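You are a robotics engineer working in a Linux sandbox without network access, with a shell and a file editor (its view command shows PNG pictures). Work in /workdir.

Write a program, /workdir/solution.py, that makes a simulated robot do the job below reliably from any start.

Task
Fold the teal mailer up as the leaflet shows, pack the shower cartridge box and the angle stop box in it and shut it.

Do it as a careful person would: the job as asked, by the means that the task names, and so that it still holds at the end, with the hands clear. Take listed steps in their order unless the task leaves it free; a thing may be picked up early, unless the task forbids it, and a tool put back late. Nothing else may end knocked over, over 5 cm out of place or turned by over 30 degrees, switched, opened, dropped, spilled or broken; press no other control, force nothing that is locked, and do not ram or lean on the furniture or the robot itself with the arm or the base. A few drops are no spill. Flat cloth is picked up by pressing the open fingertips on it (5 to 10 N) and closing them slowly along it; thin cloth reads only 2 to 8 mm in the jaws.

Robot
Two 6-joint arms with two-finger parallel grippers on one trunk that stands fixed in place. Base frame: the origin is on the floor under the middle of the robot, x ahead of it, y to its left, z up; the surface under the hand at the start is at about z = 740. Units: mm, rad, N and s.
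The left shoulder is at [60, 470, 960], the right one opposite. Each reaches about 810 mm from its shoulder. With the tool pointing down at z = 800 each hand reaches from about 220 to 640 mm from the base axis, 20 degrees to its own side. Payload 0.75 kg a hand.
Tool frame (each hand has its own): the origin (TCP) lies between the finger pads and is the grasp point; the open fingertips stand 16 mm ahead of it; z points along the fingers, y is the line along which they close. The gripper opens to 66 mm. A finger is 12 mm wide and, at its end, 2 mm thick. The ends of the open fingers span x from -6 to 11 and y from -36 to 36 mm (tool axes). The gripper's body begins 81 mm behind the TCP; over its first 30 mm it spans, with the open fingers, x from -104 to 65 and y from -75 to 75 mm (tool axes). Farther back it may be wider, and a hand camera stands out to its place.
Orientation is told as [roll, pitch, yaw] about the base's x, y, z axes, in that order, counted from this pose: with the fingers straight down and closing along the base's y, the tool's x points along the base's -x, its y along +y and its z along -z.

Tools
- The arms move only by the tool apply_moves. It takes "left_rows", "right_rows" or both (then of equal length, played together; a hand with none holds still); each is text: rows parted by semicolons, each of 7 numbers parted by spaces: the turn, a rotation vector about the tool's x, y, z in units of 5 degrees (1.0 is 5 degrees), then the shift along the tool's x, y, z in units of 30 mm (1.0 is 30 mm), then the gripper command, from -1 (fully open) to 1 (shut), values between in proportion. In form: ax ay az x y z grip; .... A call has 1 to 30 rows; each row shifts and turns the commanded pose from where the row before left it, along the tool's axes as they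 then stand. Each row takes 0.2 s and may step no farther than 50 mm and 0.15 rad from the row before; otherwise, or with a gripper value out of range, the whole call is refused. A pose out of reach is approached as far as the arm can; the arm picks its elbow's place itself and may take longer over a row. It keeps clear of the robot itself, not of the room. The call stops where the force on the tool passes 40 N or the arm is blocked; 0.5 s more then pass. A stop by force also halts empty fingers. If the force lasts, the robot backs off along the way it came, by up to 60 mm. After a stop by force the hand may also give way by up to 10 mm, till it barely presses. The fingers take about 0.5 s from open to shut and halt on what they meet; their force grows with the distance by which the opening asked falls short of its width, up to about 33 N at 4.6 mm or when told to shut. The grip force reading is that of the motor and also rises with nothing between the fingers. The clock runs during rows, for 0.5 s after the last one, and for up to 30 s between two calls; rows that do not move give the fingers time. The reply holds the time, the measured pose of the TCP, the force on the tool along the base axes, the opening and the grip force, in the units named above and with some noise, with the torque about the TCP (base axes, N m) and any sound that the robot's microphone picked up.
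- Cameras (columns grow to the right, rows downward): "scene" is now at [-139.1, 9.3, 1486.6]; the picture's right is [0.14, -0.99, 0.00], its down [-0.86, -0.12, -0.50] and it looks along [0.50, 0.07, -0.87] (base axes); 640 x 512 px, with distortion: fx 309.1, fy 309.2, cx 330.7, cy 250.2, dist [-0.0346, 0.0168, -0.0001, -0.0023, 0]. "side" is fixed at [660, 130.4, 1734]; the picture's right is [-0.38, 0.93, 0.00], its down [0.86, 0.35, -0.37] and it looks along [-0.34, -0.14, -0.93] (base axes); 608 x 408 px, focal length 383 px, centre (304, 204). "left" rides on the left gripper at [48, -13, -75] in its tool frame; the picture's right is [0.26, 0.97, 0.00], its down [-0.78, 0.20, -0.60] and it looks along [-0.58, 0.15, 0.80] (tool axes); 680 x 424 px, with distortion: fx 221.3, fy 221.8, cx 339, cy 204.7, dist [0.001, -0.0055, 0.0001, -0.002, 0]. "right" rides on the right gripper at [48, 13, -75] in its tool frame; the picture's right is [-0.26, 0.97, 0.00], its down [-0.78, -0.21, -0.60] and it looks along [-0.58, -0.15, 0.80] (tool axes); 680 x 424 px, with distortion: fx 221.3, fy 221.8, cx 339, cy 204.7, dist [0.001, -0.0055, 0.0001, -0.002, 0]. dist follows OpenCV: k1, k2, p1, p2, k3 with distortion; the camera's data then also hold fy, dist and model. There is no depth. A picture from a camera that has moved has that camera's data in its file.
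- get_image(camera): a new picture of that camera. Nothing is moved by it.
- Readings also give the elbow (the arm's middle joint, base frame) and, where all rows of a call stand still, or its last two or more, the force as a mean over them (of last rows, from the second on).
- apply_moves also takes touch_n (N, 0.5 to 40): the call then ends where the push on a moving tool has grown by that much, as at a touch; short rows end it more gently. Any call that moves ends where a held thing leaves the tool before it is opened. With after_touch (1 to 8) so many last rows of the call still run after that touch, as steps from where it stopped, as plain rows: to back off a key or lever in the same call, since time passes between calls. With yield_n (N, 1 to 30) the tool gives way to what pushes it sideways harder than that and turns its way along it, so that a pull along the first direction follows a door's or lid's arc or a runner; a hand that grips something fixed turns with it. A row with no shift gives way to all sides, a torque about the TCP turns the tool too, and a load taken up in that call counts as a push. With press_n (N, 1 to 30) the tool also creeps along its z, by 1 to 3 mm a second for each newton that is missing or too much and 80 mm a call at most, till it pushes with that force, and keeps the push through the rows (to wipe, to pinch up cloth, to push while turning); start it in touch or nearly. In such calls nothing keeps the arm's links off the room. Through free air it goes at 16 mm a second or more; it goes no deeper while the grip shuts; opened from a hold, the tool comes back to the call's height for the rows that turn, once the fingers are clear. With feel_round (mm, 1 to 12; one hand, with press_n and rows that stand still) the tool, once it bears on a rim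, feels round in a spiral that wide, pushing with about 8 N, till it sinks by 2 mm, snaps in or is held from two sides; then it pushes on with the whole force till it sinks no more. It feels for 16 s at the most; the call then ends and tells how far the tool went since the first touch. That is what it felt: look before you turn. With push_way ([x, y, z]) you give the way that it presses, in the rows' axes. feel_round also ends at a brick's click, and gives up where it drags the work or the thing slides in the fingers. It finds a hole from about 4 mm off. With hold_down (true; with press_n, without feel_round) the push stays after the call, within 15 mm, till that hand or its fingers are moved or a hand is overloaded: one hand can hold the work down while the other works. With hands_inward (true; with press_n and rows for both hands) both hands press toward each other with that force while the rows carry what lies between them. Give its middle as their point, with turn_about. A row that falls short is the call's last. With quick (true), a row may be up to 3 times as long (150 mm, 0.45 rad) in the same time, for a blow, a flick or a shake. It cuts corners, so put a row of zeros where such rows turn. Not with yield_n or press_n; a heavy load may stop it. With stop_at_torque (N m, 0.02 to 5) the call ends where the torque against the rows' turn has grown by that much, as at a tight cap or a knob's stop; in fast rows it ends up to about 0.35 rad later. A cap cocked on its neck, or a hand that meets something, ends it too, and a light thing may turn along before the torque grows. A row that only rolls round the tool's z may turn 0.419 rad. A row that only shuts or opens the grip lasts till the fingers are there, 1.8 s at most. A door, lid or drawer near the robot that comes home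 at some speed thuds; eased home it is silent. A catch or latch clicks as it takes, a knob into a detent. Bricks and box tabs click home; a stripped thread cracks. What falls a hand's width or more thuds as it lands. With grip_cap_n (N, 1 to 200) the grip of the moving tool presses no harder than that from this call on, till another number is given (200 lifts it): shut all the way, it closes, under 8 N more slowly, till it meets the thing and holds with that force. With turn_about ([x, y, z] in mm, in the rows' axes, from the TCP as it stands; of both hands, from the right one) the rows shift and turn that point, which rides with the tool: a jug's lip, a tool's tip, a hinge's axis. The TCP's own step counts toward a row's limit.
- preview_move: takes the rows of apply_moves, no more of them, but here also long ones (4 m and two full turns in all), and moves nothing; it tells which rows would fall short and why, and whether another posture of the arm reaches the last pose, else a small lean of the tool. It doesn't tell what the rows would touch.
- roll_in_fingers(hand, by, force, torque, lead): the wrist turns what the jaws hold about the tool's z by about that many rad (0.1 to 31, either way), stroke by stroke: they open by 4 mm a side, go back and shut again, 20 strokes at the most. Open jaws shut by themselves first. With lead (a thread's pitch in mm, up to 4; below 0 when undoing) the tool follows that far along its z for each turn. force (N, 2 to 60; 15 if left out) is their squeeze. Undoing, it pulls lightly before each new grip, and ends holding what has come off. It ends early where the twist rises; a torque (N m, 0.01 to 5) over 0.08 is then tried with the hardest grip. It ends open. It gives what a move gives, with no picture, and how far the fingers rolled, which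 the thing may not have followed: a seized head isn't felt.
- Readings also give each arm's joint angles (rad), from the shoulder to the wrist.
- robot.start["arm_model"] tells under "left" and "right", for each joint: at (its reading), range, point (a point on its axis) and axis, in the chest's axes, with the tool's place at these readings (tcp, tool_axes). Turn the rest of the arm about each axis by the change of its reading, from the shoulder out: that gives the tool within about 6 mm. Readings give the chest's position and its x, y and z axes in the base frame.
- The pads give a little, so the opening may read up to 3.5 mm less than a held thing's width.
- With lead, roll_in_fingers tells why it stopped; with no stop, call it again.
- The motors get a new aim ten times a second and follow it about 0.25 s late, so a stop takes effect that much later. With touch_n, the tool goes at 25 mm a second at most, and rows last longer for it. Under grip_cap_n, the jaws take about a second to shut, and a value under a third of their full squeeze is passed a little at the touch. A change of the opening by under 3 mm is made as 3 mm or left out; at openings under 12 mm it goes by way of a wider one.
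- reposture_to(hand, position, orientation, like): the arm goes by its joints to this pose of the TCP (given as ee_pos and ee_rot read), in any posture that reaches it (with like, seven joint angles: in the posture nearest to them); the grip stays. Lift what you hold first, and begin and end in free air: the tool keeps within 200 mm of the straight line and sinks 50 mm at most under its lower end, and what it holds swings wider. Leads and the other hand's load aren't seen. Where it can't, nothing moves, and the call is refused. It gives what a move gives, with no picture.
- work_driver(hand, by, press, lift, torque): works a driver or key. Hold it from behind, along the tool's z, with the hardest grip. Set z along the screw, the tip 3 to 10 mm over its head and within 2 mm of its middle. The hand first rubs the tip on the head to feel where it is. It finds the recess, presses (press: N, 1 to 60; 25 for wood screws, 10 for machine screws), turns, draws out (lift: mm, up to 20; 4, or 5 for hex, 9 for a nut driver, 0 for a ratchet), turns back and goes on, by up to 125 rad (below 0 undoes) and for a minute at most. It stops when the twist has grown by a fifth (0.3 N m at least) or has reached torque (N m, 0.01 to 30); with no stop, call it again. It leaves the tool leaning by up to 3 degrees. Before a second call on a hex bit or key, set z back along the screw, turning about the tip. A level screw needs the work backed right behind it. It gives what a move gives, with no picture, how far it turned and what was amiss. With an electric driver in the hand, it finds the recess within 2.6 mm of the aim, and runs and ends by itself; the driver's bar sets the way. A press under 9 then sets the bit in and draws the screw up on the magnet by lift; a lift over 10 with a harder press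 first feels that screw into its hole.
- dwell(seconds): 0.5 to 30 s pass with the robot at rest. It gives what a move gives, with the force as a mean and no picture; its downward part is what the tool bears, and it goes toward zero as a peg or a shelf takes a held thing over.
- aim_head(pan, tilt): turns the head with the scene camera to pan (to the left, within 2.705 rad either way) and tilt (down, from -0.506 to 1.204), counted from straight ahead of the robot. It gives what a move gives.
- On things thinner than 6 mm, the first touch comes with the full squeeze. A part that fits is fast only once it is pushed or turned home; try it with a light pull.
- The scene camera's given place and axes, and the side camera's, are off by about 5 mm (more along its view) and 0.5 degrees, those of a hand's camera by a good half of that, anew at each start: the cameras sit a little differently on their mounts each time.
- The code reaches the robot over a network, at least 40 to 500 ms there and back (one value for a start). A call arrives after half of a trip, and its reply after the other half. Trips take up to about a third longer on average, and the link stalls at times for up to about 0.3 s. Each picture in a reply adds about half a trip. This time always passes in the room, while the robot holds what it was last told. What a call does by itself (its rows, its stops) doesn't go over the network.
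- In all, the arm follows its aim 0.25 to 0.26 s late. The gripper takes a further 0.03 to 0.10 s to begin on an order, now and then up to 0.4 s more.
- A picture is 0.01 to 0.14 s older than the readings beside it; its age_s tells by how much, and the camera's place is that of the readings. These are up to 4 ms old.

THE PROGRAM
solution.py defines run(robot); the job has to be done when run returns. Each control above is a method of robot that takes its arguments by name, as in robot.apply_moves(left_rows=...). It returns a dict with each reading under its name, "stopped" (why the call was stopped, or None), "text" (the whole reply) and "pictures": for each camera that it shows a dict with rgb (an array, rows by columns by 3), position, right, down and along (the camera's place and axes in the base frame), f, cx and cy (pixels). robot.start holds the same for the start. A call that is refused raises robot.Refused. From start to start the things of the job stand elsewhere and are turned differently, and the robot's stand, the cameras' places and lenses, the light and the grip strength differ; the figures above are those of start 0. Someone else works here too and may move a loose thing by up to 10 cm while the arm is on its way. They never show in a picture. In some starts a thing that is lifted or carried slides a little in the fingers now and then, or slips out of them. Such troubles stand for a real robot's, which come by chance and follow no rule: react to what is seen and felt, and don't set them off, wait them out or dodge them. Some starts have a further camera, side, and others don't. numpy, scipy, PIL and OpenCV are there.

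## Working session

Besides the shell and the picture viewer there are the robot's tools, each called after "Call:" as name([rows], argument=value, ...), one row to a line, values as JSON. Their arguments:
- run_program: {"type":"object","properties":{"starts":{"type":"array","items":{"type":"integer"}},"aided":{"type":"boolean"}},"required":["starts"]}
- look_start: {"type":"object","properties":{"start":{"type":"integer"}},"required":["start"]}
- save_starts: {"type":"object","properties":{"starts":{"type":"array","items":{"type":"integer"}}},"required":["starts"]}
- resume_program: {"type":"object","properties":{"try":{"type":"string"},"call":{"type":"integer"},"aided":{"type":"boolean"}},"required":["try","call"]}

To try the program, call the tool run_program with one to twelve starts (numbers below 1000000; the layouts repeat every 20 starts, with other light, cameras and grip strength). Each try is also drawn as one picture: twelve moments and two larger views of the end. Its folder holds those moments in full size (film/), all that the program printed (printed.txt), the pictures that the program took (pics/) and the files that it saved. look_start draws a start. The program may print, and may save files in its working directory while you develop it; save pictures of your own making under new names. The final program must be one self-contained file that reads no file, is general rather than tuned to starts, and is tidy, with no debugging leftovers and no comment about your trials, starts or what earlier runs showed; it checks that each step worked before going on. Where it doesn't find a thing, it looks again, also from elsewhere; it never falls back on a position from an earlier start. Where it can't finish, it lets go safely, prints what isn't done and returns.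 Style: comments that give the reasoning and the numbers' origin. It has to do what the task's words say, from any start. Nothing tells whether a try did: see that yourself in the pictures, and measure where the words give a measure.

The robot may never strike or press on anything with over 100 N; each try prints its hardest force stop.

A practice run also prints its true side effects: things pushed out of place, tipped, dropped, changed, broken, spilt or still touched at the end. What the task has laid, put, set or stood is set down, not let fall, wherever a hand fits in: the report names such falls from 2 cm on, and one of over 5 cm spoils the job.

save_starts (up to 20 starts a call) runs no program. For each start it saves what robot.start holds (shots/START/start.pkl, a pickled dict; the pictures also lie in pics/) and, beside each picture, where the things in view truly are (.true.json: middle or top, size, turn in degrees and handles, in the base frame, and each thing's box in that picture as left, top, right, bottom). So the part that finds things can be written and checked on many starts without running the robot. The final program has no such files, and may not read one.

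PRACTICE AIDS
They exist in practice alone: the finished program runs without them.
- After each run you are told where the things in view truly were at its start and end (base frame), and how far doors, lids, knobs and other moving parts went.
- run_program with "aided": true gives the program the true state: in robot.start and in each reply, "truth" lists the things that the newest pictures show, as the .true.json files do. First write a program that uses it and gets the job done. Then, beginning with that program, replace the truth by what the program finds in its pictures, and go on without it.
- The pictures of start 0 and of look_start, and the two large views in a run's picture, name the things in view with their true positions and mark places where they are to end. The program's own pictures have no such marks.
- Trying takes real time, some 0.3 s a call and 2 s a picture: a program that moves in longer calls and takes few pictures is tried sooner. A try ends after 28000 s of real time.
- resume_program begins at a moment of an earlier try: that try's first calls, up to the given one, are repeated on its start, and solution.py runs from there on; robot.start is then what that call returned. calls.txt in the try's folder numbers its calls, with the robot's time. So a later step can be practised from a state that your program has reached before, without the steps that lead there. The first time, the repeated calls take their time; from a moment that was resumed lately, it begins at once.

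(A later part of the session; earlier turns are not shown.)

```bash
cd /workdir; for s in 200 204 219 217 209; do echo "--- $s"; awk '/on ears/{c++} c==1' runs/058_start$s/log.txt | sed '/^==/q' | cut -c1-165 | head -24; done
```

```text
--- 200
#295 on ears l[-92.3   1.2  50.1] e[-1.1 -1.1 -2.8] F[-1 -3 13] fel=87 front=77 bel=84 back=70 M=(358 9 742 y-95 t0)
#296 ears held l[-92.2   0.6  49.5] e[-1.  -1.2 -2.1] F[ 0 -1 14] w58.0 front=79 bel=83 back=75 M=(358 9 741 y-95 t0)
#297 ears held l[-92.1  -0.1  48. ] e[-0.9 -1.3 -2.3] F[-1 -1 13] w47.3 fel=86 front=84 back=82 lid=0
#300 roll [90.  12.  18.7] r[109.4 -24.1  75.4] e[-0.8 -1.1 -0.4] F[ 6 -3  2] l[-91.8  -0.6  48. ] e[-0.5 -1.8 -2.3] F[-2 -1 13] w47.3 fel=87 ir=21 rr=11 or=90 back=
#301 ears held l[-91.6  -0.5  47. ] e[-0.3 -1.1 -2. ] F[-2  0 13] w40.9 front=88 rr=12 back=86
#302 ears held l[-91.7  -1.3  45.5] e[-0.4 -1.4 -2.1] F[-2  0 13] w31.3 fel=86 front=92 bel=82 ir=22 back=92 wr=-4 M=(358 9 742 y-95 t0)
#303 roll [90 90 25] r[ 75.6 -21.8  39.2] e[-1.5  1.2  0.8] F[ 3 -2  4] w38.7 l[-91.8  -1.6  45.6] e[-0.5 -1.7 -2. ] F[ 2  1 12] w31.9 ir=49 rr=68 wr=-1 M=(358 9 741
#304 roll [90 97 50] r[ 82.2 -20.8  30.4] e[0.3 2.2 2.2] F[ 8 -3  6] w27.0 l[-91.8  -1.6  45.6] e[-0.5 -1.7 -2.1] F[ 1  0 14] w31.9 ir=80
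#305 low r[ 78.5 -19.7  18.9] e[0.5 3.3 2.1] F[ 8 -2  6] w33.7 ir=82 rr=66
#306 shut r[ 88.1 -19.   13.5] e[1.1 4.  2.5] F[-3  3  2] w9.0 fel=88 ir=114 M=(358 12 741 y-95 t0)
#307 level r[ 87.6 -18.9  13.3] e[-2.4  4.1  2.3] F[-7  4  0] w8.5 ir=115 rr=65
#308 seat r[ 87.7 -18.9  13.2] e[-2.3  4.1  4.2] F[-1  1 14] w8.5 
#309 seat r[ 87.7 -18.8  13. ] e[-2.3  4.2  6. ] F[ 3  0 20] w8.5 ir=114 rr=66
#310 seat r[ 87.7 -18.8  11.9] e[-2.3  4.2  6.9] F[ 1  1 22] w8.6 ir=113 rr=67
#311 seat r[ 87.8 -18.8  10.3] e[-2.2  4.2  6.3] F[ 3 -1 21] w8.6 
#312 soft r[ 87.8 -18.8  10. ] e[-2.2  4.2  6. ] F[ 2 -1 22] w8.5 ir=112 rr=68
#313 open r[ 86.5 -19.2  10.4] e[-3.5  3.8  6.4] F[ 4 -1  0] w15.7 ir=109 rr=66
#314 open r[ 85.5 -18.9  10.7] e[-4.5  4.1  6.7] F[0 0 0] w49.7 ir=88 rr=64
   see#320 slr 502 0.80 d(2.3 -1.8 0.2) front=82/92 ir=90/66 rr=71/38 back=79/92
== #320 rolling the right inner wall in: front=92 bel=82 ir=66 rr=38 or=55 back=92 wr=-1 (358 11 741 y-95 t0)
--- 204
#301 on ears l[-91.1   1.2  50.2] e[-0.7 -0.2 -2.7] F[-2 -4 13] back=72 front=77 bel=85
#302 ears held l[-91.    1.3  49.6] e[-0.6  0.2 -2. ] F[-4 -4 13] w56.1 back=77 lid=0 front=81
#303 ears held l[-90.9   1.4  48.3] e[-0.4  0.7 -2. ] F[-2 -3 14] w47.6 back=82 front=85
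#306 roll [90.  12.  18.6] r[110.9 -21.5  72.7] e[ 0.7  1.5 -3.1] F[ 6 -1  2] l[-90.3   1.3  48.1] e[ 0.2  0.6 -2.1] F[-4 -3 12] w47.7 ber=90 or=90 rr=10 ir=20 fer=9
#307 ears held l[-90.4   1.2  47. ] e[ 0.1  0.8 -2. ] F[-4 -3 14] w39.5 back=87 front=89 fel=89 wl=-1 bel=85
#308 ears held l[-90.5   1.2  45.7] e[-0.   1.2 -2. ] F[-5 -3 14] w30.2 wr=-1 back=92 front=93 fel=88 ol=1 bel=84 M=(355 3 741 y-94 t0)
#309 roll [90 90 25] r[ 77.1 -20.1  37.3] e[ 0.   2.9 -1.2] F[ 3 -1  4] w44.0 l[-89.8   1.1  45.7] e[ 0.6  1.1 -2. ] F[-4 -3 15] w30.9 rr=67 back=91 ir=52 front=92 w
#310 roll [90 97 50] r[ 81.1 -20.1  26.9] e[-0.8  2.9 -1.2] F[ 4 -2  3] w26.2 l[-89.7   1.1  45.7] e[ 0.7  1.1 -2. ] F[-2 -5 15] w30.9 rr=71 back=92 ir=82 lid=-1
#311 low r[ 77.4 -19.8  14.9] e[-0.7  3.2 -1.9] F[ 4 -3  3] w33.7 ber=89 or=89 rr=70 fer=89
#312 shut r[ 89.  -19.1  10.7] e[ 2.   3.9 -0.3] F[-3  2  2] w9.1 ber=90 or=90 rr=68 ir=112 fer=90
#313 level r[ 88.3 -19.1  10.5] e[-1.7  3.9 -0.5] F[-5  4  2] w8.5 rr=67 ir=113
#314 seat r[ 88.2 -19.2  10.6] e[-1.8  3.8  1.6] F[ 1 -2 15] w8.4 wl=-1
#315 seat r[ 88.2 -19.2  10.5] e[-1.8  3.8  3.5] F[ 1  0 21] w8.4 
#316 seat r[ 88.2 -19.2  10.4] e[-1.8  3.8  5.4] F[ 3 -2 23] w8.5 rr=68 ir=112
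#317 seat r[ 88.2 -19.2  10.2] e[-1.8  3.8  6.2] F[ 3 -2 23] w8.5 
#318 soft r[ 88.2 -19.2  10.1] e[-1.8  3.8  6.1] F[ 3 -2 23] w8.5 rr=69 ir=111
#319 open r[ 86.1 -17.6  10. ] e[-3.9  5.4  6. ] F[ 1 -1  1] w16.7 rr=66 ir=106
#320 open r[ 85.9 -17.5  10. ] e[-4.1  5.5  6. ] F[ 1 -1  1] w49.7 ber=89 or=87 rr=57 ir=93 fer=89
   see#326 slr 487 0.73 d(0.2 0.3 -0.5) ber=69/87 rr=102/39 back=80/92 ir=90/65 fer=72/88 front=81/92 fel=88/83
== #326 rolling the right inner wall in: wr=-1 rr=39 back=92 ir=65 lid=-1 front=92 fel=83 wl=0 ol=1 bel=77 (354 -1 741 y-94 t0)
--- 219
#318 on ears l[-92.7   1.4  50.3] e[-1.3  0.4 -3. ] F[-4 -3 14] back=69 front=73
#319 ears held l[-92.7   2.2  49.3] e[-1.3  1.5 -2.6] F[-4 -1 13] w56.7 lid=0 back=73 front=79 fel=88
#320 ears held l[-92.9   1.8  48.6] e[-1.5  1.3 -1.9] F[-3 -3 13] w47.1 back=79 front=83 fel=87
#324 roll [90.  15.4 16.5] r[108.3 -23.8  73.1] e[-0.9 -0.8 -2.1] F[ 5 -3  2] l[-92.4   2.1  48.5] e[-0.9  1.6 -2. ] F[-4 -1 12] w46.8 front=84 fel=88 fer=91 or=91 r
#325 ears held l[-92.3   1.8  47. ] e[-0.9  1.4 -2.1] F[-5 -1 12] w37.8 back=85 front=88 fer=93 rr=13 ir=23 ber=92 M=(353 0 742 y-91 t0)
#326 ears held l[-91.7   1.1  44.8] e[-0.3  1.  -2.9] F[-2  0 10] w26.4 ol=1 back=91 front=93 fer=91 wr=0 or=90 ber=91 M=(353 1 741 y-91 t0)
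#327 roll [90 90 25] r[ 75.9 -22.3  38.4] e[-1.1  0.7 -0. ] F[ 3 -2  4] w37.5 l[-91.4  -0.   45.1] e[ 0.  -0.1 -2.6] F[-1  0 11] w26.0 back=90 front=92 fel=89 fer=89
#328 roll [90 97 50] r[ 82.9 -21.6  30.5] e[1.  1.4 2.3] F[ 7 -2  6] w25.1 l[-91.4  -0.   45.1] e[ 0.  -0.1 -2.6] F[-1 -1 11] w26.0 rr=73 ir=77
#329 low r[ 78.5 -21.3  16.8] e[0.4 1.7 0.1] F[ 4 -2  2] w33.8 fel=90 rr=71 ir=82 M=(353 3 741 y-91 t0)
#330 shut r[ 87.4 -20.5  13.3] e[0.4 2.5 2.3] F[-3  2  2] w9.3 fer=90 or=90 rr=69 ir=111 ber=90
#331 level r[ 87.3 -20.6  13.2] e[-2.7  2.4  2.2] F[-6  4  0] w8.4 rr=64 ir=116
#332 seat r[ 87.3 -20.5  13.3] e[-2.7  2.5  4.3] F[ 2 -2 18] w8.4 
#333 seat r[ 87.3 -20.4  13.2] e[-2.7  2.6  6.2] F[ 3 -3 21] w8.4 
#334 seat r[ 87.3 -20.4  13.1] e[-2.7  2.6  8.1] F[ 0 -2 23] w8.4 rr=65 ir=114
#335 seat r[ 87.2 -20.4  12.9] e[-2.8  2.6  8.9] F[ 1 -2 23] w8.4 rr=67 ir=113
#336 soft r[ 87.2 -20.3  12.8] e[-2.8  2.7  8.8] F[ 3 -3 25] w8.4 rr=68 ir=112
#337 open r[ 86.3 -20.1  12.6] e[-3.7  2.9  8.6] F[ 4 -3  1] w16.7 rr=66 ir=108
#338 open r[ 86.1 -20.   12.7] e[-3.9  3.   8.7] F[ 2 -3  0] w49.6 fer=89 or=87 rr=58 ir=95 ber=89
   see#344 slr 517 0.83 d(-0.3 1.2 0.5) back=78/90 front=79/92 fer=72/88 rr=68/40 ir=90/66 ber=69/88
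== #344 rolling the right inner wall in: bel=77 ol=1 back=90 front=92 fel=88 fer=88 wr=-1 or=55 rr=40 ir=66 (353 2 741 y-92 t0)
--- 217
#331 on ears l[-92.5   1.2  49.8] e[-1.7 -1.2 -3. ] F[-2 -2 14] front=78
#332 ears held l[-92.6   1.5  48.7] e[-1.7 -0.3 -2.8] F[ 0  1 11] w55.4 lid=0 back=77 front=83
#333 ears held l[-92.9   0.7  47.7] e[-2.  -0.5 -2.5] F[ 0  2 14] w46.7 bel=82 back=82 front=86 fel=88
#337 roll [90.  12.3 19.6] r[109.4 -24.6  73. ] e[-0.3 -1.6 -2.3] F[ 6 -3  2] l[-92.7   0.1  47.7] e[-1.8 -1.1 -2.6] F[-1  2 13] w46.7 back=83 ir=21 fer=90 rr=11 or=
#338 ears held l[-92.8  -0.3  46.4] e[-1.9 -0.9 -2.5] F[-2  2 14] w38.4 bel=81 back=87 front=89
#339 ears held l[-93.3  -0.7  45.2] e[-2.5 -0.7 -2.5] F[-1  3 14] w30.1 bel=80 back=90 ol=1 front=93 fel=87 M=(351 4 741 y-93 t0)
#340 roll [90 90 25] r[ 76.5 -22.7  37.8] e[-0.5  0.3 -0.6] F[ 1 -2  3] w38.7 l[-92.8  -1.4  45.4] e[-1.9 -1.4 -2.3] F[ 0 -1 14] w30.4 back=91 ir=46 fer=89 rr=73 or=
#341 roll [90 97 50] r[ 82.  -21.9  28.9] e[0.1 1.1 0.8] F[ 5 -2  4] w26.2 l[-92.7  -1.5  45.4] e[-1.9 -1.6 -2.3] F[ 0  0 15] w30.4 back=90 ir=61 rr=88
#342 low r[ 78.1 -21.8  16. ] e[ 0.1  1.2 -0.7] F[ 4 -2  2] w34.9 ir=55 rr=94
#343 shut r[ 86.  -20.8  15.5] e[-1.   2.2  4.5] F[-2  0  6] w13.8 ir=104 fer=90 rr=69 or=90 ber=90 fel=89 M=(352 6 741 y-93 t0)
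#344 shut r[ 88.3 -20.5  15. ] e[1.3 2.5 4. ] F[-1  0  6] w8.6 ir=110 rr=70
#345 level r[ 87.9 -20.7  14.7] e[-2.1  2.3  3.7] F[-5  4  3] w9.0 
!! 346 apply_moves  heard: click
#346 seat r[ 88.1 -20.7  12.2] e[-1.9  2.3  3.2] F[-1  0 13] w9.3 ir=100 rr=80
#347 seat r[ 88.1 -20.9   6.6] e[-1.9  2.1 -0.4] F[-4  3 14] w9.3 
#348 seat r[ 88.  -21.    4.1] e[-2.   2.  -0.9] F[-4  2 12] w9.3 
#349 seat r[ 88.1 -21.1   3.2] e[-1.9  1.9 -0.8] F[-5  3 15] w9.0 
#350 soft r[ 88.1 -21.1   3.2] e[-1.9  1.9 -0.8] F[-2  2 14] w9.0 
#351 open r[ 89.1 -21.8   3.1] e[-0.9  1.2 -0.9] F[ 0  0 -2] w16.0 ir=99 ber=89
#352 open r[ 89.4 -21.1   3.6] e[-0.6  1.9 -0.4] F[ 0  0 -3] w50.2 
   see#358 slr 540 0.93 d(1.1 0.8 0.4) bel=83/80 ir=90/99 fer=87/90 rr=90/80
== #358 rolling the right inner wall in: bel=80 back=90 ir=99 fer=90 rr=80 ol=1 or=90 front=92 (352 6 741 y-93 t0)
--- 209
#325 on ears l[-90.3   3.5  50.3] e[ 0.2  0.4 -2.8] F[-3 -3 14] back=67 fel=89 front=78 bel=88
#326 ears held l[-90.1   4.1  49.8] e[ 0.4  1.7 -1.9] F[-1  1 12] w56.6 back=71 fel=88 front=80 M=(352 0 742 y-94 t0)
#327 ears held l[-90.2   3.2  49. ] e[ 0.3  1.6 -1.3] F[-4 -1 15] w46.8 lid=0 back=78 wl=0 fel=87 front=83 M=(352 0 741 y-94 t0)
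#331 roll [90.  11.9 17.6] r[111.8 -23.5  75.6] e[ 1.  -0.5 -0.7] F[ 5 -3  2] l[-90.    3.1  49. ] e[ 0.5  1.5 -1.3] F[-3 -1 13] w46.8 ber=90 front=82 fer=90 or=90 r
#332 ears held l[-89.7   2.4  47.6] e[ 0.8  1.6 -1.4] F[-4  0 16] w38.1 back=84 wl=-2 front=86 bel=87 rr=9 ir=22
#333 ears held l[-90.    1.7  45.7] e[ 0.5  1.7 -2. ] F[ 0  3 13] w28.3 back=90 wl=-1 fel=86 front=91 bel=86
#334 roll [90 90 25] r[ 78.3 -22.2  36.1] e[ 1.3  0.8 -2.4] F[ 3 -1  2] w38.6 l[-89.9   1.5  45.7] e[ 0.6  1.5 -2. ] F[ 1  2 14] w28.0 lid=-1 back=91 fel=87 ber=89 f
#335 roll [90 97 50] r[ 82.8 -21.5  29.3] e[0.9 1.5 1.2] F[ 7 -4  6] w26.6 l[-89.9   1.5  45.7] e[ 0.6  1.5 -2. ] F[ 2  3 13] w27.7 or=89 rr=98 ir=48
#336 low r[ 78.9 -20.8  17. ] e[0.8 2.2 0.3] F[ 7 -2  4] w34.4 ir=50
#337 shut r[ 89.2 -20.4  16.4] e[2.2 2.6 5.4] F[ 0 -1  8] w9.0 ber=90 ol=1 fer=90 or=90 rr=70 ir=110 M=(352 1 741 y-94 t0)
#338 level r[ 88.9 -20.5  15. ] e[-1.1  2.5  4. ] F[-2  1  3] w9.0 rr=79 ir=102
!! 339 apply_moves  heard: click
#339 seat r[ 89.1 -20.5   9.4] e[-0.9  2.5  0.4] F[-1  0 12] w9.2 rr=80 ir=100
#340 seat r[ 89.6 -20.9   5.1] e[-0.4  2.1 -1.9] F[-4  3 10] w9.2 rr=81 ir=99
#341 seat r[ 89.2 -21.    3.8] e[-0.8  2.  -1.2] F[-2  2 17] w9.0 
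#342 seat r[ 89.1 -21.    3.8] e[-0.9  2.  -0.2] F[-2  1 17] w9.0 
#343 soft r[ 89.2 -20.9   3.8] e[-0.8  2.1 -0.2] F[-2  2 16] w9.0 
#344 open r[ 89.5 -20.8   4.1] e[-0.5  2.2  0.1] F[ 1 -1 -1] w16.2 ber=89 fer=89 ir=98
#345 open r[ 88.5 -20.1   4.1] e[-1.5  2.9  0.1] F[-2  0 -2] w50.1 M=(352 1 742 y-94 t0)
   see#351 slr 529 0.90 d(3.2 -1.2 -0.8) fel=91/87 bel=88/85 rr=90/81 ir=90/98
== #351 rolling the right inner wall in: lid=-1 back=91 wl=-1 fel=87 ber=89 ol=1 front=91 or=90 rr=81 ir=98 (352 0 741 y-94 t0)
```

```bash
cd /workdir && ls -la --time-style=full-iso runs/058_start218/ | awk '{print $7,$9}' | sort | sed -n '2p;$p'; grep -E "see#|^==" runs/058_start200/log.txt | tail -8 | cut -c1-190; ls runs/058_start200/*.jpg; cat replay.py | head -40
```

```text
00:00:00.000000000 calls.txt
05:07:09.411752543 .
   see#320 slr 502 0.80 d(2.3 -1.8 0.2) front=82/92 ir=90/66 rr=71/38 back=79/92
== #320 rolling the right inner wall in: front=92 bel=82 ir=66 rr=38 or=55 back=92 wr=-1 (358 11 741 y-95 t0)
   see#350 slr 524 0.93 d(2.2 -2.0 -0.1) front=82/93 ir=89/66 rr=-5/22 back=80/93 wl=-2/0
== #350 rolling the right inner wall in: fel=87 ol=1 front=93 bel=80 rr=22 back=93 lid=-1 (358 11 741 y-95 t0)
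   see#381 slr 527 0.93 d(2.9 -1.8 -0.3) front=82/92 ir=87/66 rr=-2/22 back=80/90 wl=-3/0
== #381 rolling the right inner wall in: fel=86 front=92 bel=81 back=90 (358 11 741 y-95 t0)
   see#411 slr 525 0.93 d(2.9 -2.3 0.3) front=82/92 ir=88/66 rr=-2/22 back=81/91 ber=73/88 wl=-4/0
== #411 rolling the right inner wall in: fel=88 bel=83 back=91 ber=88 (358 11 741 y-96 t0)
"""replay.py RUN [from to]: run the present vision code over each recorded survey, from the recorded belief"""
import sys,glob,pickle,time,os,re
import numpy as np,cv2
sys.path.insert(0,'/workdir')
from tools import snaps
G={}
exec(''.join(open(f).read() for f in sorted(glob.glob('/workdir/dev/[a-z]_*.py'))),G)
globals().update({k:v for k,v in G.items() if not k.startswith('__') and k!='run'})
def lv(f):
    d=pickle.load(open(f,'rb'));d['rgb']=cv2.imdecode(d['rgb'],1);return d
class Replay(Job):
    def __init__(s,run):
        s.dir=sorted(glob.glob(f'/workdir/runs/{run}*'),key=len)[0];s.snaps=snaps(run);d=s.snaps[min(s.snaps)]
        s.files={int(f.split('/')[-1][1:4]):f for f in glob.glob(s.dir+'/v*.pkl')}
        st=pickle.load(open('/workdir/shots/%d/start.pkl'%(int(run.split('start')[1])%20),'rb'))
        s.robot=None;s.reading=st;s.arms=s.left,s.right=Arm(s,'left'),Arm(s,'right');s.sight=Sight(s)
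        for a,v in zip(s.arms,d['parts']): a.kin.__dict__.update(v['kin'])
        s.draw=False
    def cam(s,n): return s.files[n].split('_')[-1][:-4] if n in s.files else None
    def picture(s,camera):
        s.n+=1;s.reading=s.snaps[s.n-1]['bot']['reading'];d=lv(s.files[s.n]);s.T=d['T'];return d
    def truth(s): return {TN[k[12:]]:(t['now'],s.n-t['n']) for k,t in s.T.items() if k[12:] in TN}
    def debug_fit(s,views,x,hits,share):
        t=s.truth();o=''
        if 'teal mailer' in s.T: m=s.T['teal mailer'];d=x[30:33]-np.r_[m['centre'][:2],m['yaw']];d[2]=wrap(d[2]);o='d(%.0f %.0f %.1f)'%tuple(d)
        s.err={k:x[32+INDEX[k]]-v for k,(v,age) in t.items() if k not in s.sight.fast}
        o+=''.join(f' {short(k)}={x[32+INDEX[k]]:.0f}/{t[k][0]:.0f}' for k,e in s.err.items() if abs(e)>2.5)
        s.line=f"#{s.n} {hits} {share:.2f} {o}";s.share=share
        if s.draw:
            for v in views:
                off,J,_,uv,_=s.sight.match(v,x,3);im=v.rgb.copy();im[v.usable<.5]//=2;im=cv2.resize(im,None,fx=2,fy=2,interpolation=cv2.INTER_CUBIC)
                for p,e in zip(uv,off): cv2.circle(im,tuple(np.round(p*2+.5).astype(int)),1,(255,255,0) if abs(e)<1.5 else (255,0,0),-1)
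                cv2.imwrite('/workdir/pics/o%03d_%s.jpg'%(s.n,v.camera),im[::-1,::-1,::-1] if v.camera!='scene' else im[...,::-1])
    def groups(s): return [n for n in sorted(s.files) if (s.cam(n),s.cam(n+1),s.cam(n+2))==('scene','left','right')]
    def load(s,n):
        S=s.sight;d=s.snaps[n-1]['parts'];S.__dict__.update({k:(v.copy() if hasattr(v,'copy') else v) for k,v in d[2].items()})
        for a,v in zip(s.arms,d): a.offsets=v['offsets']
        if 'seen' not in d[2]:
            prev=[m for m in s.groups() if m<n-4]
            S.seen=s.snaps[min(k for k in s.snaps if k>=prev[-1]+2)]['parts'][2]['x'] if prev else S.x.copy()ls: cannot access 'runs/058_start200/*.jpg': No such file or directory
```

```bash
cd /workdir && for s in 209 218 201 217; do echo "--- $s"; awk '/packing the angle/{c=1} c' runs/058_start$s/log.txt | grep -v -E "gripped|twist [0-9] |twist [0-9][0-9] |back |free" | cut -c1-150 | head -48 | tail -44; done 2>&1 | head -100
```

```text
--- 209
#514 twist 159 r[ 54.5  44.6 119.7] e[ 1.4  1.9 -0.6] F[11 -7  2] w3.6 lid=-7 tuck=-15 wr=151 M=(347 0 741 y-89 t0)
   see#523 slr 442 0.89 d(3.2 -2.1 -0.7) tuck=2/-2
== #523 folding the right wing: tuck=-2 wr=90 (347 1 742 y-89 t0)
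#526 steady r[ 85.7 -19.6  53.8] e[ 0.7  0.4 -0.2] F[-1  3 17] w46.2 ber=90 fer=90
#534 twist 104 l[-71.8  24.2 120.4] e[ 2.7  0.  -0.6] F[-6 -4 -3] w2.2 wl=104 M=(348 0 742 y-90 t0)
#535 twist 159 l[-51.1  43.  120.4] e[ 2.  -0.1  0.1] F[-9 -6 -2] w3.6 lid=-6 tuck=-14 wl=151 or=89 M=(346 0 742 y-89 t0)
   see#544 slr 459 0.94 d(3.4 -2.6 -0.3) tuck=1/-2
== #544 folding the left wing: back=89 wl=91 front=90 (346 0 742 y-89 t0)
#552 slid M=(351 3 742 y-90 t0)
   see#556 slr 452 0.93 d(3.1 -2.4 0.2)
== #556 putting the mailer back:  (351 3 742 y-90 t0)
#560 steady r[ 85.1 -19.7  53.7] e[ 0.1  0.3 -0.3] F[ 0  2 19] w45.4 M=(351 3 741 y-90 t0)
#569 twist 100 l[-60.6  27.2 149.8] e[ 1.4 -1.6  1.4] F[-5 -5  4] w2.2 lid=2 tuck=95 ber=90 fer=90
   see#578 slr 373 0.79 d(3.3 -1.9 0.1) wr=92/90 wl=96/90
== #578 shutting the lid: lid=2 tuck=50 back=90 wl=90 (354 2 742 y-92 t0)
#583 steady r[ 90.1 -22.9  54.5] e[-0.2 -2.9  0.5] F[-1 -1 23] w45.4 M=(354 2 741 y-92 t0)
#590 lid 22 l[ -6.1  25.7 132.8] e[-2.1  1.4  1.2] F[5 7 2] lid=18 back=92 ber=90
#591 lid 44 l[ -5.2  -0.9 116.9] e[-1.2  2.6  1.6] F[5 7 1] lid=39
#592 lid 63 l[ -4.8 -18.3  96. ] e[-0.8  2.9  2.5] F[1 4 3] lid=58
#593 lid 82 l[ -4.8 -28.7  68. ] e[-0.8  1.9  1. ] F[0 1 4] lid=80
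#595 insisted l[ -4.8 -29.5  66.6] e[-0.8  1.1 -0.4] F[ 3  4 -1] lid=81 ber=89 M=(353 2 741 y-92 t0)
#598 off lid=48 back=91
   see#604 slr 349 0.74 d(3.1 -2.1 0.8) wr=92/90 wl=96/90
== #604 shutting the lid: lid=48 back=91 (353 2 742 y-92 t0)
#609 steady r[ 88.2 -20.6  54.3] e[-2.1 -0.6  0.3] F[-1  0 24] w45.4 M=(353 2 741 y-92 t0)
#612 steady r[ 94.  -18.3  53.1] e[ 2.   1.7 -0.9] F[ 0  1 21] w45.4 wr=91
#617 steady r[ 88.5 -20.9  54.2] e[-0.5 -0.9  0.2] F[-3  1 23] w45.4 
#624 steer [52.  54.6] l[-24.6 -24.6  96.1] e[-0.3 -1.  -3.9] F[ 5  5 -1] w61.9 lid=56
#627 steer [52 80] l[-25.  -23.7  94.1] e[-0.7 -2.6 -0.7] F[ 5  3 -1] w53.2 tuck=69
#630 insisted l[-23.7 -22.2  93.8] e[ 0.6 -1.1 -0.9] F[6 3 0] w53.2 tuck=71
#631 steer [ 52 100] l[-23.6 -15.2  93.8] e[0.7 2.5 2.2] F[ 4 -1  0] w46.8 lid=58 tuck=83 or=89 M=(358 -1 741 y-94 t0)
#635 steer [ 54 121] l[-25.3 -10.8  89.9] e[-0.9  3.7  2.2] F[5 1 0] w37.8 lid=62 tuck=84 wr=102 M=(365 -5 742 y-99 t0)
#638 insisted l[-25.4 -13.1  87.1] e[-1.1  1.4 -0.5] F[ 0 -3  4] w37.5 lid=64 tuck=78 wr=103 M=(365 -5 741 y-99 t0)
#639 steer [ 61 121] l[-25.9 -14.6  79.8] e[-1.5  3.7  0.4] F[4 1 0] w37.5 lid=69 tuck=82 wr=108 M=(365 -6 741 y-99 t0)
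#643 steer [ 66 121] l[-22.7 -18.7  77.5] e[1.6 1.7 4.3] F[4 2 3] w37.0 lid=70 tuck=80 M=(366 -6 741 y-99 t0)
#646 insisted l[-23.  -20.1  74.2] e[1.3 0.3 1. ] F[3 1 3] w38.1 lid=72 tuck=76 wr=112 M=(366 -6 742 y-99 t0)
#647 steer [ 72 119] l[-22.9 -20.1  69.7] e[1.4 2.5 4.2] F[-1 -1  9] w37.8 lid=74 tuck=82 wr=118
#650 insisted l[-23.1 -20.6  68.3] e[1.2 2.  2.8] F[-2 -2  9] w38.1 lid=75 tuck=80 wr=123
#651 follow (72, 162, 10, 40, 3) l[-23.  -21.9  73. ] e[1.  2.1 3. ] F[-6  1 15] w38.6 tuck=60
#652 follow (72, 166, 0, 54, 3) l[-23.1 -31.3  75.7] e[0.9 3.7 1. ] F[-2  3 10] w56.0 tuck=56 M=(364 -5 742 y-99 t0)
#653 follow (75, 176, 0, 66.0, 3) l[-24.7 -48.7  74.3] e[-0.7  3.1  0.2] F[5 9 4] wr=114 rr=96 M=(355 -1 742 y-93 t0)
#654 follow (79, 176, 0, 66.0, 4) l[-26.9 -58.8  60.5] e[-2.9 -5.7 -8.7] F[1 3 6] lid=85 tuck=51 wr=91
#655 follow (83, 176, 0, 66.0, 5) l[-26.8 -59.   59.4] e[-2.8 -4.9 -4.7] F[-2  3 12] lid=86 tuck=43 M=(355 -1 741 y-93 t0)
#656 follow (86, 176, 0, 66.0, 5) l[-26.6 -58.8  58.9] e[-2.6 -4.2 -1.4] F[-4  1 18] tuck=36 rr=95
--- 218
#552 twist 105 r[ 73.2  22.5 120.2] e[-1.  -1.3 -0.7] F[ 5 -5  0] w1.9 wr=104
#553 twist 159 r[ 53.   43.7 120.7] e[-0.1  0.9  0.4] F[11 -7  0] w3.0 tuck=-17 lid=-6 wr=152 M=(355 -13 742 y-87 t0)
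   see#562 slr 365 0.73 d(2.6 3.2 0.4) wr=107/91
== #562 folding the right wing: tuck=-6 back=89 wr=91 rl=95 il=84 (354 -12 742 y-87 t0)
#566 steady r[ 84.9 -18.9  54.4] e[-0.1  1.1  0.4] F[ 2 -1 22] w46.0 fer=90 ber=90
#572 twist 104 l[-73.7  21.5 119.6] e[ 0.8 -3.2 -1.7] F[-4 -2  0] w1.9 wl=102
#573 twist 159 l[-52.4  41.1 119.5] e[ 0.6 -2.6 -0.9] F[-9 -4  0] w3.0 tuck=-18 lid=-6 wl=151 M=(353 -12 742 y-86 t0)
   see#582 slr 390 0.73 d(2.1 4.0 0.4) wl=95/90 wr=106/91
== #582 folding the left wing: tuck=-7 wl=90 rr=94 ir=85 (353 -12 741 y-86 t0)
#586 steady r[ 84.6 -19.2  54.3] e[-0.4  0.8  0.3] F[-1  1 18] w46.0 fer=90 rr=95 ber=90
#594 twist 100 l[-60.   26.7 148.3] e[ 2.  -1.7  0. ] F[-5 -5  2] w1.9 tuck=96 M=(355 -13 742 y-87 t0)
   see#604 slr 331 0.66 d(2.4 3.2 0.5) wl=94/90 wr=31/91
== #604 shutting the lid: tuck=50 lid=2 back=90 rr=95 ir=84 (356 -13 742 y-88 t0)
#608 steady r[ 88.5 -20.7  55.5] e[-1.8 -0.7  1.5] F[-3  0 23] w46.0 M=(356 -13 741 y-88 t0)
#611 steady r[ 93.8 -18.2  54. ] e[ 2.   1.8 -0. ] F[ 1  2 21] w46.0 fer=90 rr=94 ir=85 ber=90
#614 steady r[ 86.5 -22.8  54.6] e[-2.4 -2.8  0.6] F[-1  1 21] w46.0 fer=89 rr=95 ir=84 ber=89 M=(356 -13 742 y-88 t0)
#624 lid 22 l[ -6.4  25.8 125.5] e[-2.4  0.8 -6.2] F[7 7 0] lid=19 back=92
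#625 lid 44 l[ -7.4   0.7 112.1] e[-3.4  3.6 -3.6] F[7 7 0] lid=39 M=(356 -13 741 y-88 t0)
#626 lid 63 l[ -8.  -18.1  89.8] e[-4.   2.6 -4.1] F[0 3 3] lid=61 M=(355 -13 741 y-88 t0)
#627 lid 82 l[ -8.4 -26.2  63.7] e[-4.4  4.1 -3.7] F[0 2 3] lid=82
#629 insisted l[ -4.1 -29.5  66.2] e[-0.1  0.8 -1.2] F[3 4 0] lid=80
#632 off lid=48 back=91
   see#637 slr 348 0.66 d(0.5 3.1 0.9) wl=94/90 wr=32/91
== #637 shutting the lid: lid=48 back=91 (355 -13 742 y-88 t0)
#640 steady r[ 88.7 -20.4  55.2] e[-1.6 -0.4  1.2] F[-3  2 22] w46.0 M=(355 -13 741 y-88 t0)
#644 steady r[ 89.8 -18.9  55.3] e[-1.8  1.1  1.3] F[-1  1 23] w46.0 
#647 steer [52.  55.6] l[-23.9 -27.   95.1] e[ 0.4 -4.  -5.1] F[ 5  6 -1] w61.6 lid=57
#650 steer [52 80] l[-24.8 -22.5  92.2] e[-0.5 -1.9 -2.9] F[3 0 0] w53.6 tuck=71 lid=56 M=(355 -14 741 y-88 t0)
#653 insisted l[-23.8 -17.5  96.7] e[0.6 3.1 1.6] F[3 1 0] w53.6 tuck=70
#654 steer [ 52 100] l[-23.8 -16.7  94.7] e[0.5 0.6 2.7] F[ 4 -1  0] w46.4 tuck=79 lid=59 or=89 M=(357 -14 741 y-89 t0)
#656 steer [ 54 121] l[-23.6 -10.2  92.8] e[0.7 3.9 4.8] F[ 4 -1  2] w38.0 tuck=81 lid=62 wr=106 M=(366 -18 742 y-94 t0)
#659 insisted l[-26.  -13.7  87.1] e[-1.7  0.4 -0.9] F[-1 -2  0] w37.6 tuck=74 lid=65 wr=111 M=(366 -19 742 y-94 t0)
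#660 steer [ 61 121] l[-26.2 -14.4  81.3] e[-1.9  3.5  1.7] F[4 0 1] w37.6 tuck=78 lid=70 wr=121 M=(367 -19 742 y-95 t0)
#663 insisted l[-26.4 -16.6  77.9] e[-2.1  1.3 -1.8] F[-1 -1  3] w37.6 tuck=75 lid=71 wr=127
#664 steer [ 66 121] l[-23.9 -18.5  75.3] e[0.5 1.5 1.8] F[3 1 1] w37.6 tuck=77 lid=72 wr=129
#666 steer [ 72 119] l[-23.4 -19.5  68.8] e[0.9 2.7 2.9] F[ 0 -1  7] w37.6 tuck=83 lid=74 wr=137
#669 insisted l[-23.9 -20.5  67.6] e[0.4 1.7 1.7] F[-1 -1  9] w38.4 tuck=80 wr=140 rr=96
#670 follow (72, 162, 10, 40, 3) l[-23.3 -23.9  70.7] e[ 0.7 -0.3  0.4] F[-6  0 10] w41.8 tuck=58 lid=75 wr=150
#671 follow (72, 166, 0, 54, 3) l[-23.  -31.8  74.3] e[ 1.   2.9 -0.6] F[-2  4  6] w54.7 tuck=57 lid=74 wr=145 M=(366 -18 742 y-94 t0)
#672 follow (75, 176, 0, 66.0, 3) l[-24.1 -44.7  76.1] e[-0.1  6.8  1.7] F[4 8 4] wr=141 M=(364 -17 742 y-93 t0)
#673 follow (79, 176, 0, 66.0, 4) l[-24.  -45.6  74.3] e[-0.   7.2  4.8] F[-1  6 14] wr=150 or=90 ir=83 M=(364 -17 742 y-93 t1)
#674 follow (83, 176, 0, 66.0, 5) l[-23.7 -45.6  73.8] e[0.3 8.2 9.3] F[-6  4 22] lid=75 wr=156 ber=90 M=(364 -17 742 y-93 t0)
#675 follow (86, 176, 0, 66.0, 5) l[-23.6 -45.3  73.7] e[ 0.4  9.  13. ] F[-8  3 24] wr=157 M=(364 -18 742 y-93 t0)
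#677 off lid=50 wr=100 ir=84 ber=89
--- 201
#507 twist 159 r[ 54.7  46.  121.1] e[1.6 2.8 0.8] F[11 -5  3] w3.4 lid=-7 tuck=-16 wr=152
   see#516 slr 424 0.85 d(1.0 1.1 0.4) tuck=2/-5
== #516 folding the right wing: back=89 tuck=-5 wr=90 (353 -1 742 y-90 t0)
#519 steady r[ 85.2 -19.   53.4] e[ 0.2  1.  -0.6] F[-1  0 18] w45.8 M=(353 -1 741 y-90 t0)
#524 twist 104 l[-72.5  23.2 120.3] e[ 1.8 -2.  -1. ] F[-5 -4 -1] w2.0 wl=103 lid=-3
#525 twist 159 l[-50.9  42.3 120. ] e[ 2.2 -1.7 -0.5] F[-10  -6   0] w2.9 wl=152 lid=-6 tuck=-18 M=(352 -1 741 y-89 t0)
   see#534 slr 423 0.86 d(1.1 -0.2 0.4) tuck=1/-7
== #534 folding the left wing: wl=90 tuck=-7 (351 -1 742 y-89 t0)
#537 steady r[ 85.2 -18.9  53.5] e[ 0.2  1.1 -0.5] F[-1  1 19] w45.6 or=89
```

```bash
cd /workdir && awk '/folding the left wing/{c=1} c' runs/058_start217/log.txt | grep -E "steady|steer|follow|off|==|see|!!|>>" | cut -c1-150 | tail -62; echo; grep -B3 -A6 '^!!.*blocked' runs/058_start204/log.txt | cut -c1-200 | head -24
```

```text
#588 steady r[102.6 -28.6  29. ] e[ 10.8  -8.6 -25. ] F[0 0 0] w46.1 
#591 steady r[ 82.4 -21.   53.2] e[ 0.4 -1.  -0.8] F[-3  2 21] w46.1 M=(352 -6 741 y-90 t0)
#608 off lid=48 back=91 ber=89
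   see#613 slr 337 0.71 d(0.3 0.7 0.3) wr=95/91
== #613 shutting the lid: lid=48 back=91 ir=85 rr=94 (351 -6 741 y-90 t0)
#616 steady r[ 91.1 -21.9  53.1] e[ 0.8 -1.9 -0.9] F[ 2  0 24] w46.1 ber=90
#619 steer [52.  56.9] l[-24.  -25.3  95.5] e[ 0.3 -2.4 -4.4] F[ 6  5 -1] w61.8 lid=57
#622 steer [52 80] l[-24.5 -21.   94.3] e[-0.2 -0.3 -0.8] F[5 3 0] w55.4 lid=56 tuck=69
#623 steer [ 52 100] l[-24.9 -16.9  93.2] e[-0.6  0.5  1.2] F[6 1 1] w47.0 tuck=90 M=(352 -6 741 y-90 t0)
#624 steer [ 54 121] l[-24.9 -11.6  92.2] e[-0.6  2.5  4.2] F[ 5 -2  1] w38.1 tuck=109 M=(353 -6 741 y-91 t0)
!! 628 apply_moves stopped in row 1 (left hand): the held thing left the tool; the comman 
!! 629 apply_moves stopped in row 3 (left hand): the held thing left the tool; the comman 
#630 steer [ 61 121] l[-24.  -12.4  84.1] e[0.3 5.5 4.4] F[ 5  0 -1] w37.8 lid=62 tuck=99 or=89 ber=89 M=(361 -5 741 y-93 t0)
#634 steer [ 66 121] l[-24.7 -18.9  74.2] e[-0.4  1.1  0.7] F[4 1 1] w37.8 lid=70 tuck=90 or=90
#635 steer [ 72 119] l[-24.5 -22.1  67.4] e[-0.2  0.1  1.5] F[-2 -4  6] w37.8 lid=75 tuck=86 front=91
#637 follow (72, 162, 10, 40, 3) l[-24.  -26.4  65.6] e[ 0.  -2.8 -4.7] F[-5 -2  2] w41.3 lid=77 tuck=64
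#638 follow (72, 166, 0, 54, 3) l[-23.4 -38.1  70.7] e[ 0.6 -3.4 -4.2] F[-5 -2  2] w54.4 tuck=63
#639 follow (75, 176, 0, 66.0, 3) l[-24.7 -53.4  69.8] e[-0.7 -1.9 -4.6] F[5 4 0] lid=79
#640 follow (79, 176, 0, 66.0, 4) l[-25.1 -55.2  64.3] e[-1.1 -2.4 -5.2] F[1 2 4] lid=83
#641 follow (83, 176, 0, 66.0, 5) l[-25.3 -56.4  60.3] e[-1.3 -2.6 -4.1] F[-3  1  7] lid=85 tuck=53
#642 follow (86, 176, 0, 66.0, 5) l[-25.4 -56.3  59.6] e[-1.4 -2.  -1. ] F[-4  0 10] lid=86 tuck=48 ber=90
#644 off lid=53 tuck=50 ber=89
   see#650 slr 345 0.69 d(0.8 2.0 0.6) wr=95/91
== #650 shutting the lid: lid=53 tuck=50 front=91 (361 -5 741 y-93 t0)
#655 steady r[ 88.8 -23.6  54.3] e[-1.5 -3.6  0.3] F[-2  1 22] w45.8 ir=84 rr=95
#659 steady r[ 91.  -21.7  54.6] e[-0.5 -1.7  0.6] F[-3  0 23] w46.1 
#662 steer [52.  55.9] l[-24.6 -22.4  99.3] e[-0.3  0.8 -0.5] F[-5 -4  0] w62.1 tuck=52
#663 steer [52 80] l[-25.6 -21.   91.8] e[-1.3 -0.1 -3.1] F[ 6  3 -1] w55.4 lid=56 tuck=72
#667 steer [ 52 100] l[-25.7 -16.8  91.8] e[-1.4  0.7 -0.1] F[6 2 0] w47.4 lid=57 tuck=91 or=89 M=(362 -5 741 y-93 t0)
#669 steer [ 54 121] l[-25.8 -13.1  86.7] e[-1.5  1.2 -1.1] F[4 1 1] w37.8 lid=61 tuck=97 or=90 M=(368 -7 741 y-97 t0)
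#672 steer [ 61 121] l[-25.5 -16.6  81.5] e[-1.2  1.5  2. ] F[1 0 1] w37.8 lid=66 tuck=94
#675 steer [ 66 121] l[-24.3 -20.3  74.7] e[-0.  -0.1  1.4] F[ 1 -1  2] w37.8 lid=71 tuck=90 M=(368 -8 741 y-98 t0)
#676 steer [ 72 119] l[-24.1 -22.3  68. ] e[0.3 0.1 2.4] F[-3 -4  7] w37.8 lid=76 tuck=85 M=(369 -8 741 y-98 t0)
#678 follow (72, 162, 10, 40, 3) l[-19.8 -28.1  67. ] e[ 4.2 -4.4 -3.1] F[-5 -2  2] w38.1 lid=77 tuck=64 M=(370 -8 741 y-98 t0)
#679 follow (72, 166, 0, 54, 3) l[-20.4 -39.7  70.7] e[ 3.6 -4.8 -4.2] F[-5 -2  2] w54.4 
#680 follow (75, 176, 0, 66.0, 3) l[-21.7 -54.6  70. ] e[ 2.3 -2.9 -4.3] F[ 5  4 -1] lid=79 tuck=63
#681 follow (79, 176, 0, 66.0, 4) l[-21.5 -55.7  65.5] e[ 2.5 -2.8 -3.8] F[1 2 2] lid=82
#682 follow (83, 176, 0, 66.0, 5) l[-21.7 -57.3  61.1] e[ 2.3 -3.3 -3.2] F[1 1 4] lid=85 tuck=58
#683 follow (86, 176, 0, 66.0, 5) l[-21.6 -57.4  59.7] e[ 2.4 -2.9 -0.8] F[-1  2  9] tuck=51
#685 off lid=53 tuck=50
   see#691 slr 345 0.64 d(0.7 0.2 -0.7) wr=95/91
== #691 shutting the lid: ir=84 rr=95 (370 -8 741 y-98 t0)
#696 steady r[ 88.4 -22.9  54.3] e[-1.9 -2.9  0.3] F[-3  2 21] w46.1 
#699 steady r[104.6 -28.1  27.7] e[ 12.8  -8.1 -26.3] F[-1  0  2] w46.1 
#703 steady r[ 81.  -20.5  53.5] e[ 0.6 -0.5 -0.5] F[-1  0 22] w46.1 lid=50 wr=96 M=(370 -6 741 y-98 t0)
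#711 steer [52.  54.2] l[-24.5 -22.1 100.1] e[-0.2  1.4 -0. ] F[-5 -8  0] w62.1 lid=51 tuck=56 wr=91 ir=85 rr=94 ber=90
#712 steer [52 80] l[-26.2 -21.   90.1] e[-1.9  0.1 -4.6] F[6 5 0] w53.8 lid=58 tuck=75
#715 steer [ 52 100] l[-24.9 -15.5  94.5] e[-0.6  2.2  2.8] F[5 2 0] w46.1 tuck=91 ir=86 M=(371 -6 741 y-99 t0)
#719 steer [ 54 121] l[-25.1 -11.7  90.5] e[-0.8  2.7  2.8] F[3 0 1] w38.1 lid=61 tuck=105 M=(374 -7 741 y-101 t0)
#722 steer [ 61 121] l[-23.5 -18.4  80.8] e[ 0.8 -0.2  1.5] F[3 1 2] w37.8 lid=67 tuck=99 front=90 M=(375 -7 741 y-101 t0)
#726 steer [ 66 121] l[-23.4 -20.7  71. ] e[ 0.9 -0.4 -2.2] F[5 1 1] w37.8 lid=72 tuck=100
#730 steer [ 72 119] l[-24.6 -22.2  67.6] e[-0.3  0.3  2. ] F[ 5  0 -1] w37.8 lid=75
#732 follow (72, 162, 10, 40, 3) l[-28.  -24.2  66.7] e[-4.  -0.3 -3.3] F[-4 -2  2] w41.0 lid=76
#733 follow (72, 166, 0, 54, 3) l[-25.1 -38.3  71.5] e[-1.1 -3.3 -3.2] F[-5 -4  0] w54.1 lid=77
#734 follow (75, 176, 0, 66.0, 3) l[-25.9 -54.4  70. ] e[-1.9 -2.7 -4.2] F[5 6 0] lid=79 tuck=98
#735 follow (79, 176, 0, 66.0, 4) l[-25.9 -55.8  65.8] e[-1.9 -2.7 -3.4] F[1 1 3] lid=82 tuck=97
#736 follow (83, 176, 0, 66.0, 5) l[-26.1 -56.9  60.3] e[-2.1 -2.8 -3.9] F[0 1 4] lid=86 tuck=94
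#737 follow (86, 176, 0, 66.0, 5) l[-26.  -57.1  56.2] e[-2.  -2.5 -4.2] F[0 3 5] lid=88 tuck=91 front=89
#739 off lid=90 tuck=89
   see#745 slr 396 0.81 d(1.1 0.7 -0.0) wr=95/91
== #745 shutting the lid: lid=90 tuck=89 ir=86 rr=94 front=89 (375 -7 741 y-101 t0)
>> END 746 wl=91 lid=90 tuck=89 bel=89 back=91 wr=91 ir=86 fer=89 rr=94 ol=90 or=90 rl=95 ber=89 front=89 fel=89 il=84 M=(375 -7 741 y-101 t0)

#158 push 133 r[ 34.6 -25.   29.7] e[-0.4 -0.7 -3.2] F[ 5 -6  5] w39.3 l[-51.7  20.6   2.5] e[-1.7  0.6 -0.5] F[-2  0 16] front=133
#159 held r[ 34.9 -23.7  28.3] e[-0.1  0.6 -4.6] F[ 0 -3  6] w39.5 fer=-3 front=136 fel=-3
   moved 166 teal mailer [358.0, 2.0, 741.0] [345.0, 14.0, 751.0] -89.0 -86.0
!! 166 apply_moves stopped in row 7 (left hand): the arm was blocked; the commanded pose  
>> raising the front wall: stopped in row 7 (left hand): the arm was blocked; the commanded pose is now the measured one
   see#176 slr 563 0.97 d(-0.3 0.0 -0.1)
== #176 raising the front wall: ber=1 wr=1 or=1 rr=1 fer=-1 front=81 fel=-1 (345 18 742 y-86 t0)
   moved 180 teal mailer [346.0, 18.0, 742.0] [355.0, 0.0, 742.0] -86.0 -89.0
#182 slid front=80 M=(358 0 742 y-90 t0)
   see#186 slr 563 0.97 d(-0.2 -0.1 0.1)
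```

```bash
cd /workdir && for s in 200 201 204 205 206 209 212 213 215 217 218 219; do echo -n "$s: "; grep '^== ' runs/058_start$s/log.txt | sed -E 's/^== #[0-9]+ //; s/:.*//; s/ the / /' | awk '{k=$0; if(k==p){n++}else{if(p)printf "%s%s; ",p,(n>1?" x" n:""); p=k;n=1}} END{print p " x" n}' | sed 's/putting shower cartridge box aside/Ra/; s/putting angle stop box aside/Ya/; s/placing blank/pl/g; s/lifting front wall/pinch/g; s/raising front wall/F/g; s/lifting back wall/b/; s/raising back wall/B/; s/folding right ears in/Er/; s/folding left ears in/El/; s/lifting edge of right side/pr/g; s/raising right outer wall/Or/; s/rolling right inner wall in/Rr/g; s/lifting edge of left side/pl/; s/raising left outer wall/Ol/; s/rolling left inner wall in/Rl/; s/putting mailer back/BACK/g; s/packing shower cartridge box/Pr/; s/packing angle stop box/Py/; s/folding //g'; done; grep -h -E "calibration rep|moved" runs/058_start*/log.txt | cut -c1-120 | grep -v -E "teal" | head
```

```text
200: Ra; Ya; pl x2; pinch x2; F; b; B; Er; El; lifting edge of the right side; Or; Rr x4
201: Ra; Ya; pl x3; pinch x2; F; BACK; b; B; Er; El; BACK; lifting edge of the right side; Or; Rr; lifting edge of the left side; Ol; Rl; Pr; BACK; Py; right wing; left wing; shutting lid x9
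204: Ra; Ya; pl x3; pinch; F; BACK; b; B; Er; El; lifting edge of the right side; Or; Rr x4
205: Ra; Ya; pl; pinch x3; BACK; pinch x3; F; b; B; BACK; Er; El; lifting edge of the right side; Or; Rr x4
206: Ra; Ya; pl x2; pinch; F; BACK x3; F; b; B; Er; El; lifting edge of the right side; Or; Rr x2; BACK; Rr; BACK; Rr x1
209: Ra; Ya; pl x3; pinch x2; F; b; B; Er; El; lifting edge of the right side; Or; Rr; lifting edge of the left side; Ol; Rl; BACK; Pr; Py; right wing; left wing; BACK; shutting lid x9
212: Ra; Ya; pl x3; pinch x4; F; b; B; Er; El; lifting edge of the right side; Or; Rr x4
213: Ra; Ya; pl x5; pinch x2; F; b; B; Er; El; lifting edge of the right side; Or; Rr x4
215: Ra; Ya; pl x3; pinch x2; F; b; B; Er; El; lifting edge of the right side x2; Or; Rr; BACK; Rr x3
217: Ra; Ya; pl x3; pinch x2; F; BACK; b; B; Er; El; lifting edge of the right side; Or; Rr; lifting edge of the left side; Ol; Rl; Pr; BACK; Py; right wing; left wing x2; shutting lid x5
218: Ra; Ya; pl x5; pinch; F; BACK; F; b; B; Er; El; lifting edge of the right side; BACK; Or; Rr; lifting edge of the left side; Ol; Rl; Pr; Py; right wing; left wing; shutting lid x9
219: Ra; Ya; pl x3; pinch x2; F; b; B; Er; El; lifting edge of the right side; Or; Rr x4
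   moved 646 shower cartridge box [364.0, 27.0, 760.0] [376.0, 22.0, 760.0] -93.0 -99.0
   moved 697 shower cartridge box [369.0, 24.0, 760.0] [386.0, 20.0, 760.0] -96.0 -104.0
   moved 86 angle stop box [490.0, -373.0, 771.0] [494.0, -374.0, 756.0] -179.0 -180.0
   moved 681 shower cartridge box [366.0, 28.0, 760.0] [377.0, 22.0, 760.0] -99.0 -104.0
   moved 728 shower cartridge box [375.0, 22.0, 760.0] [389.0, 13.0, 760.0] -103.0 -110.0
   moved 67 angle stop box [374.0, -317.0, 756.0] [351.0, -317.0, 756.0] 60.0 59.0
   moved 68 angle stop box [351.0, -317.0, 756.0] [316.0, -318.0, 756.0] 59.0 59.0
   moved 69 angle stop box [316.0, -318.0, 756.0] [291.0, -319.0, 756.0] 59.0 60.0
   moved 496 angle stop box [349.0, -48.0, 771.0] [351.0, -49.0, 759.0] -180.0 180.0
   moved 529 angle stop box [356.0, -55.0, 774.0] [360.0, -54.0, 759.0] -176.0 -178.0
```

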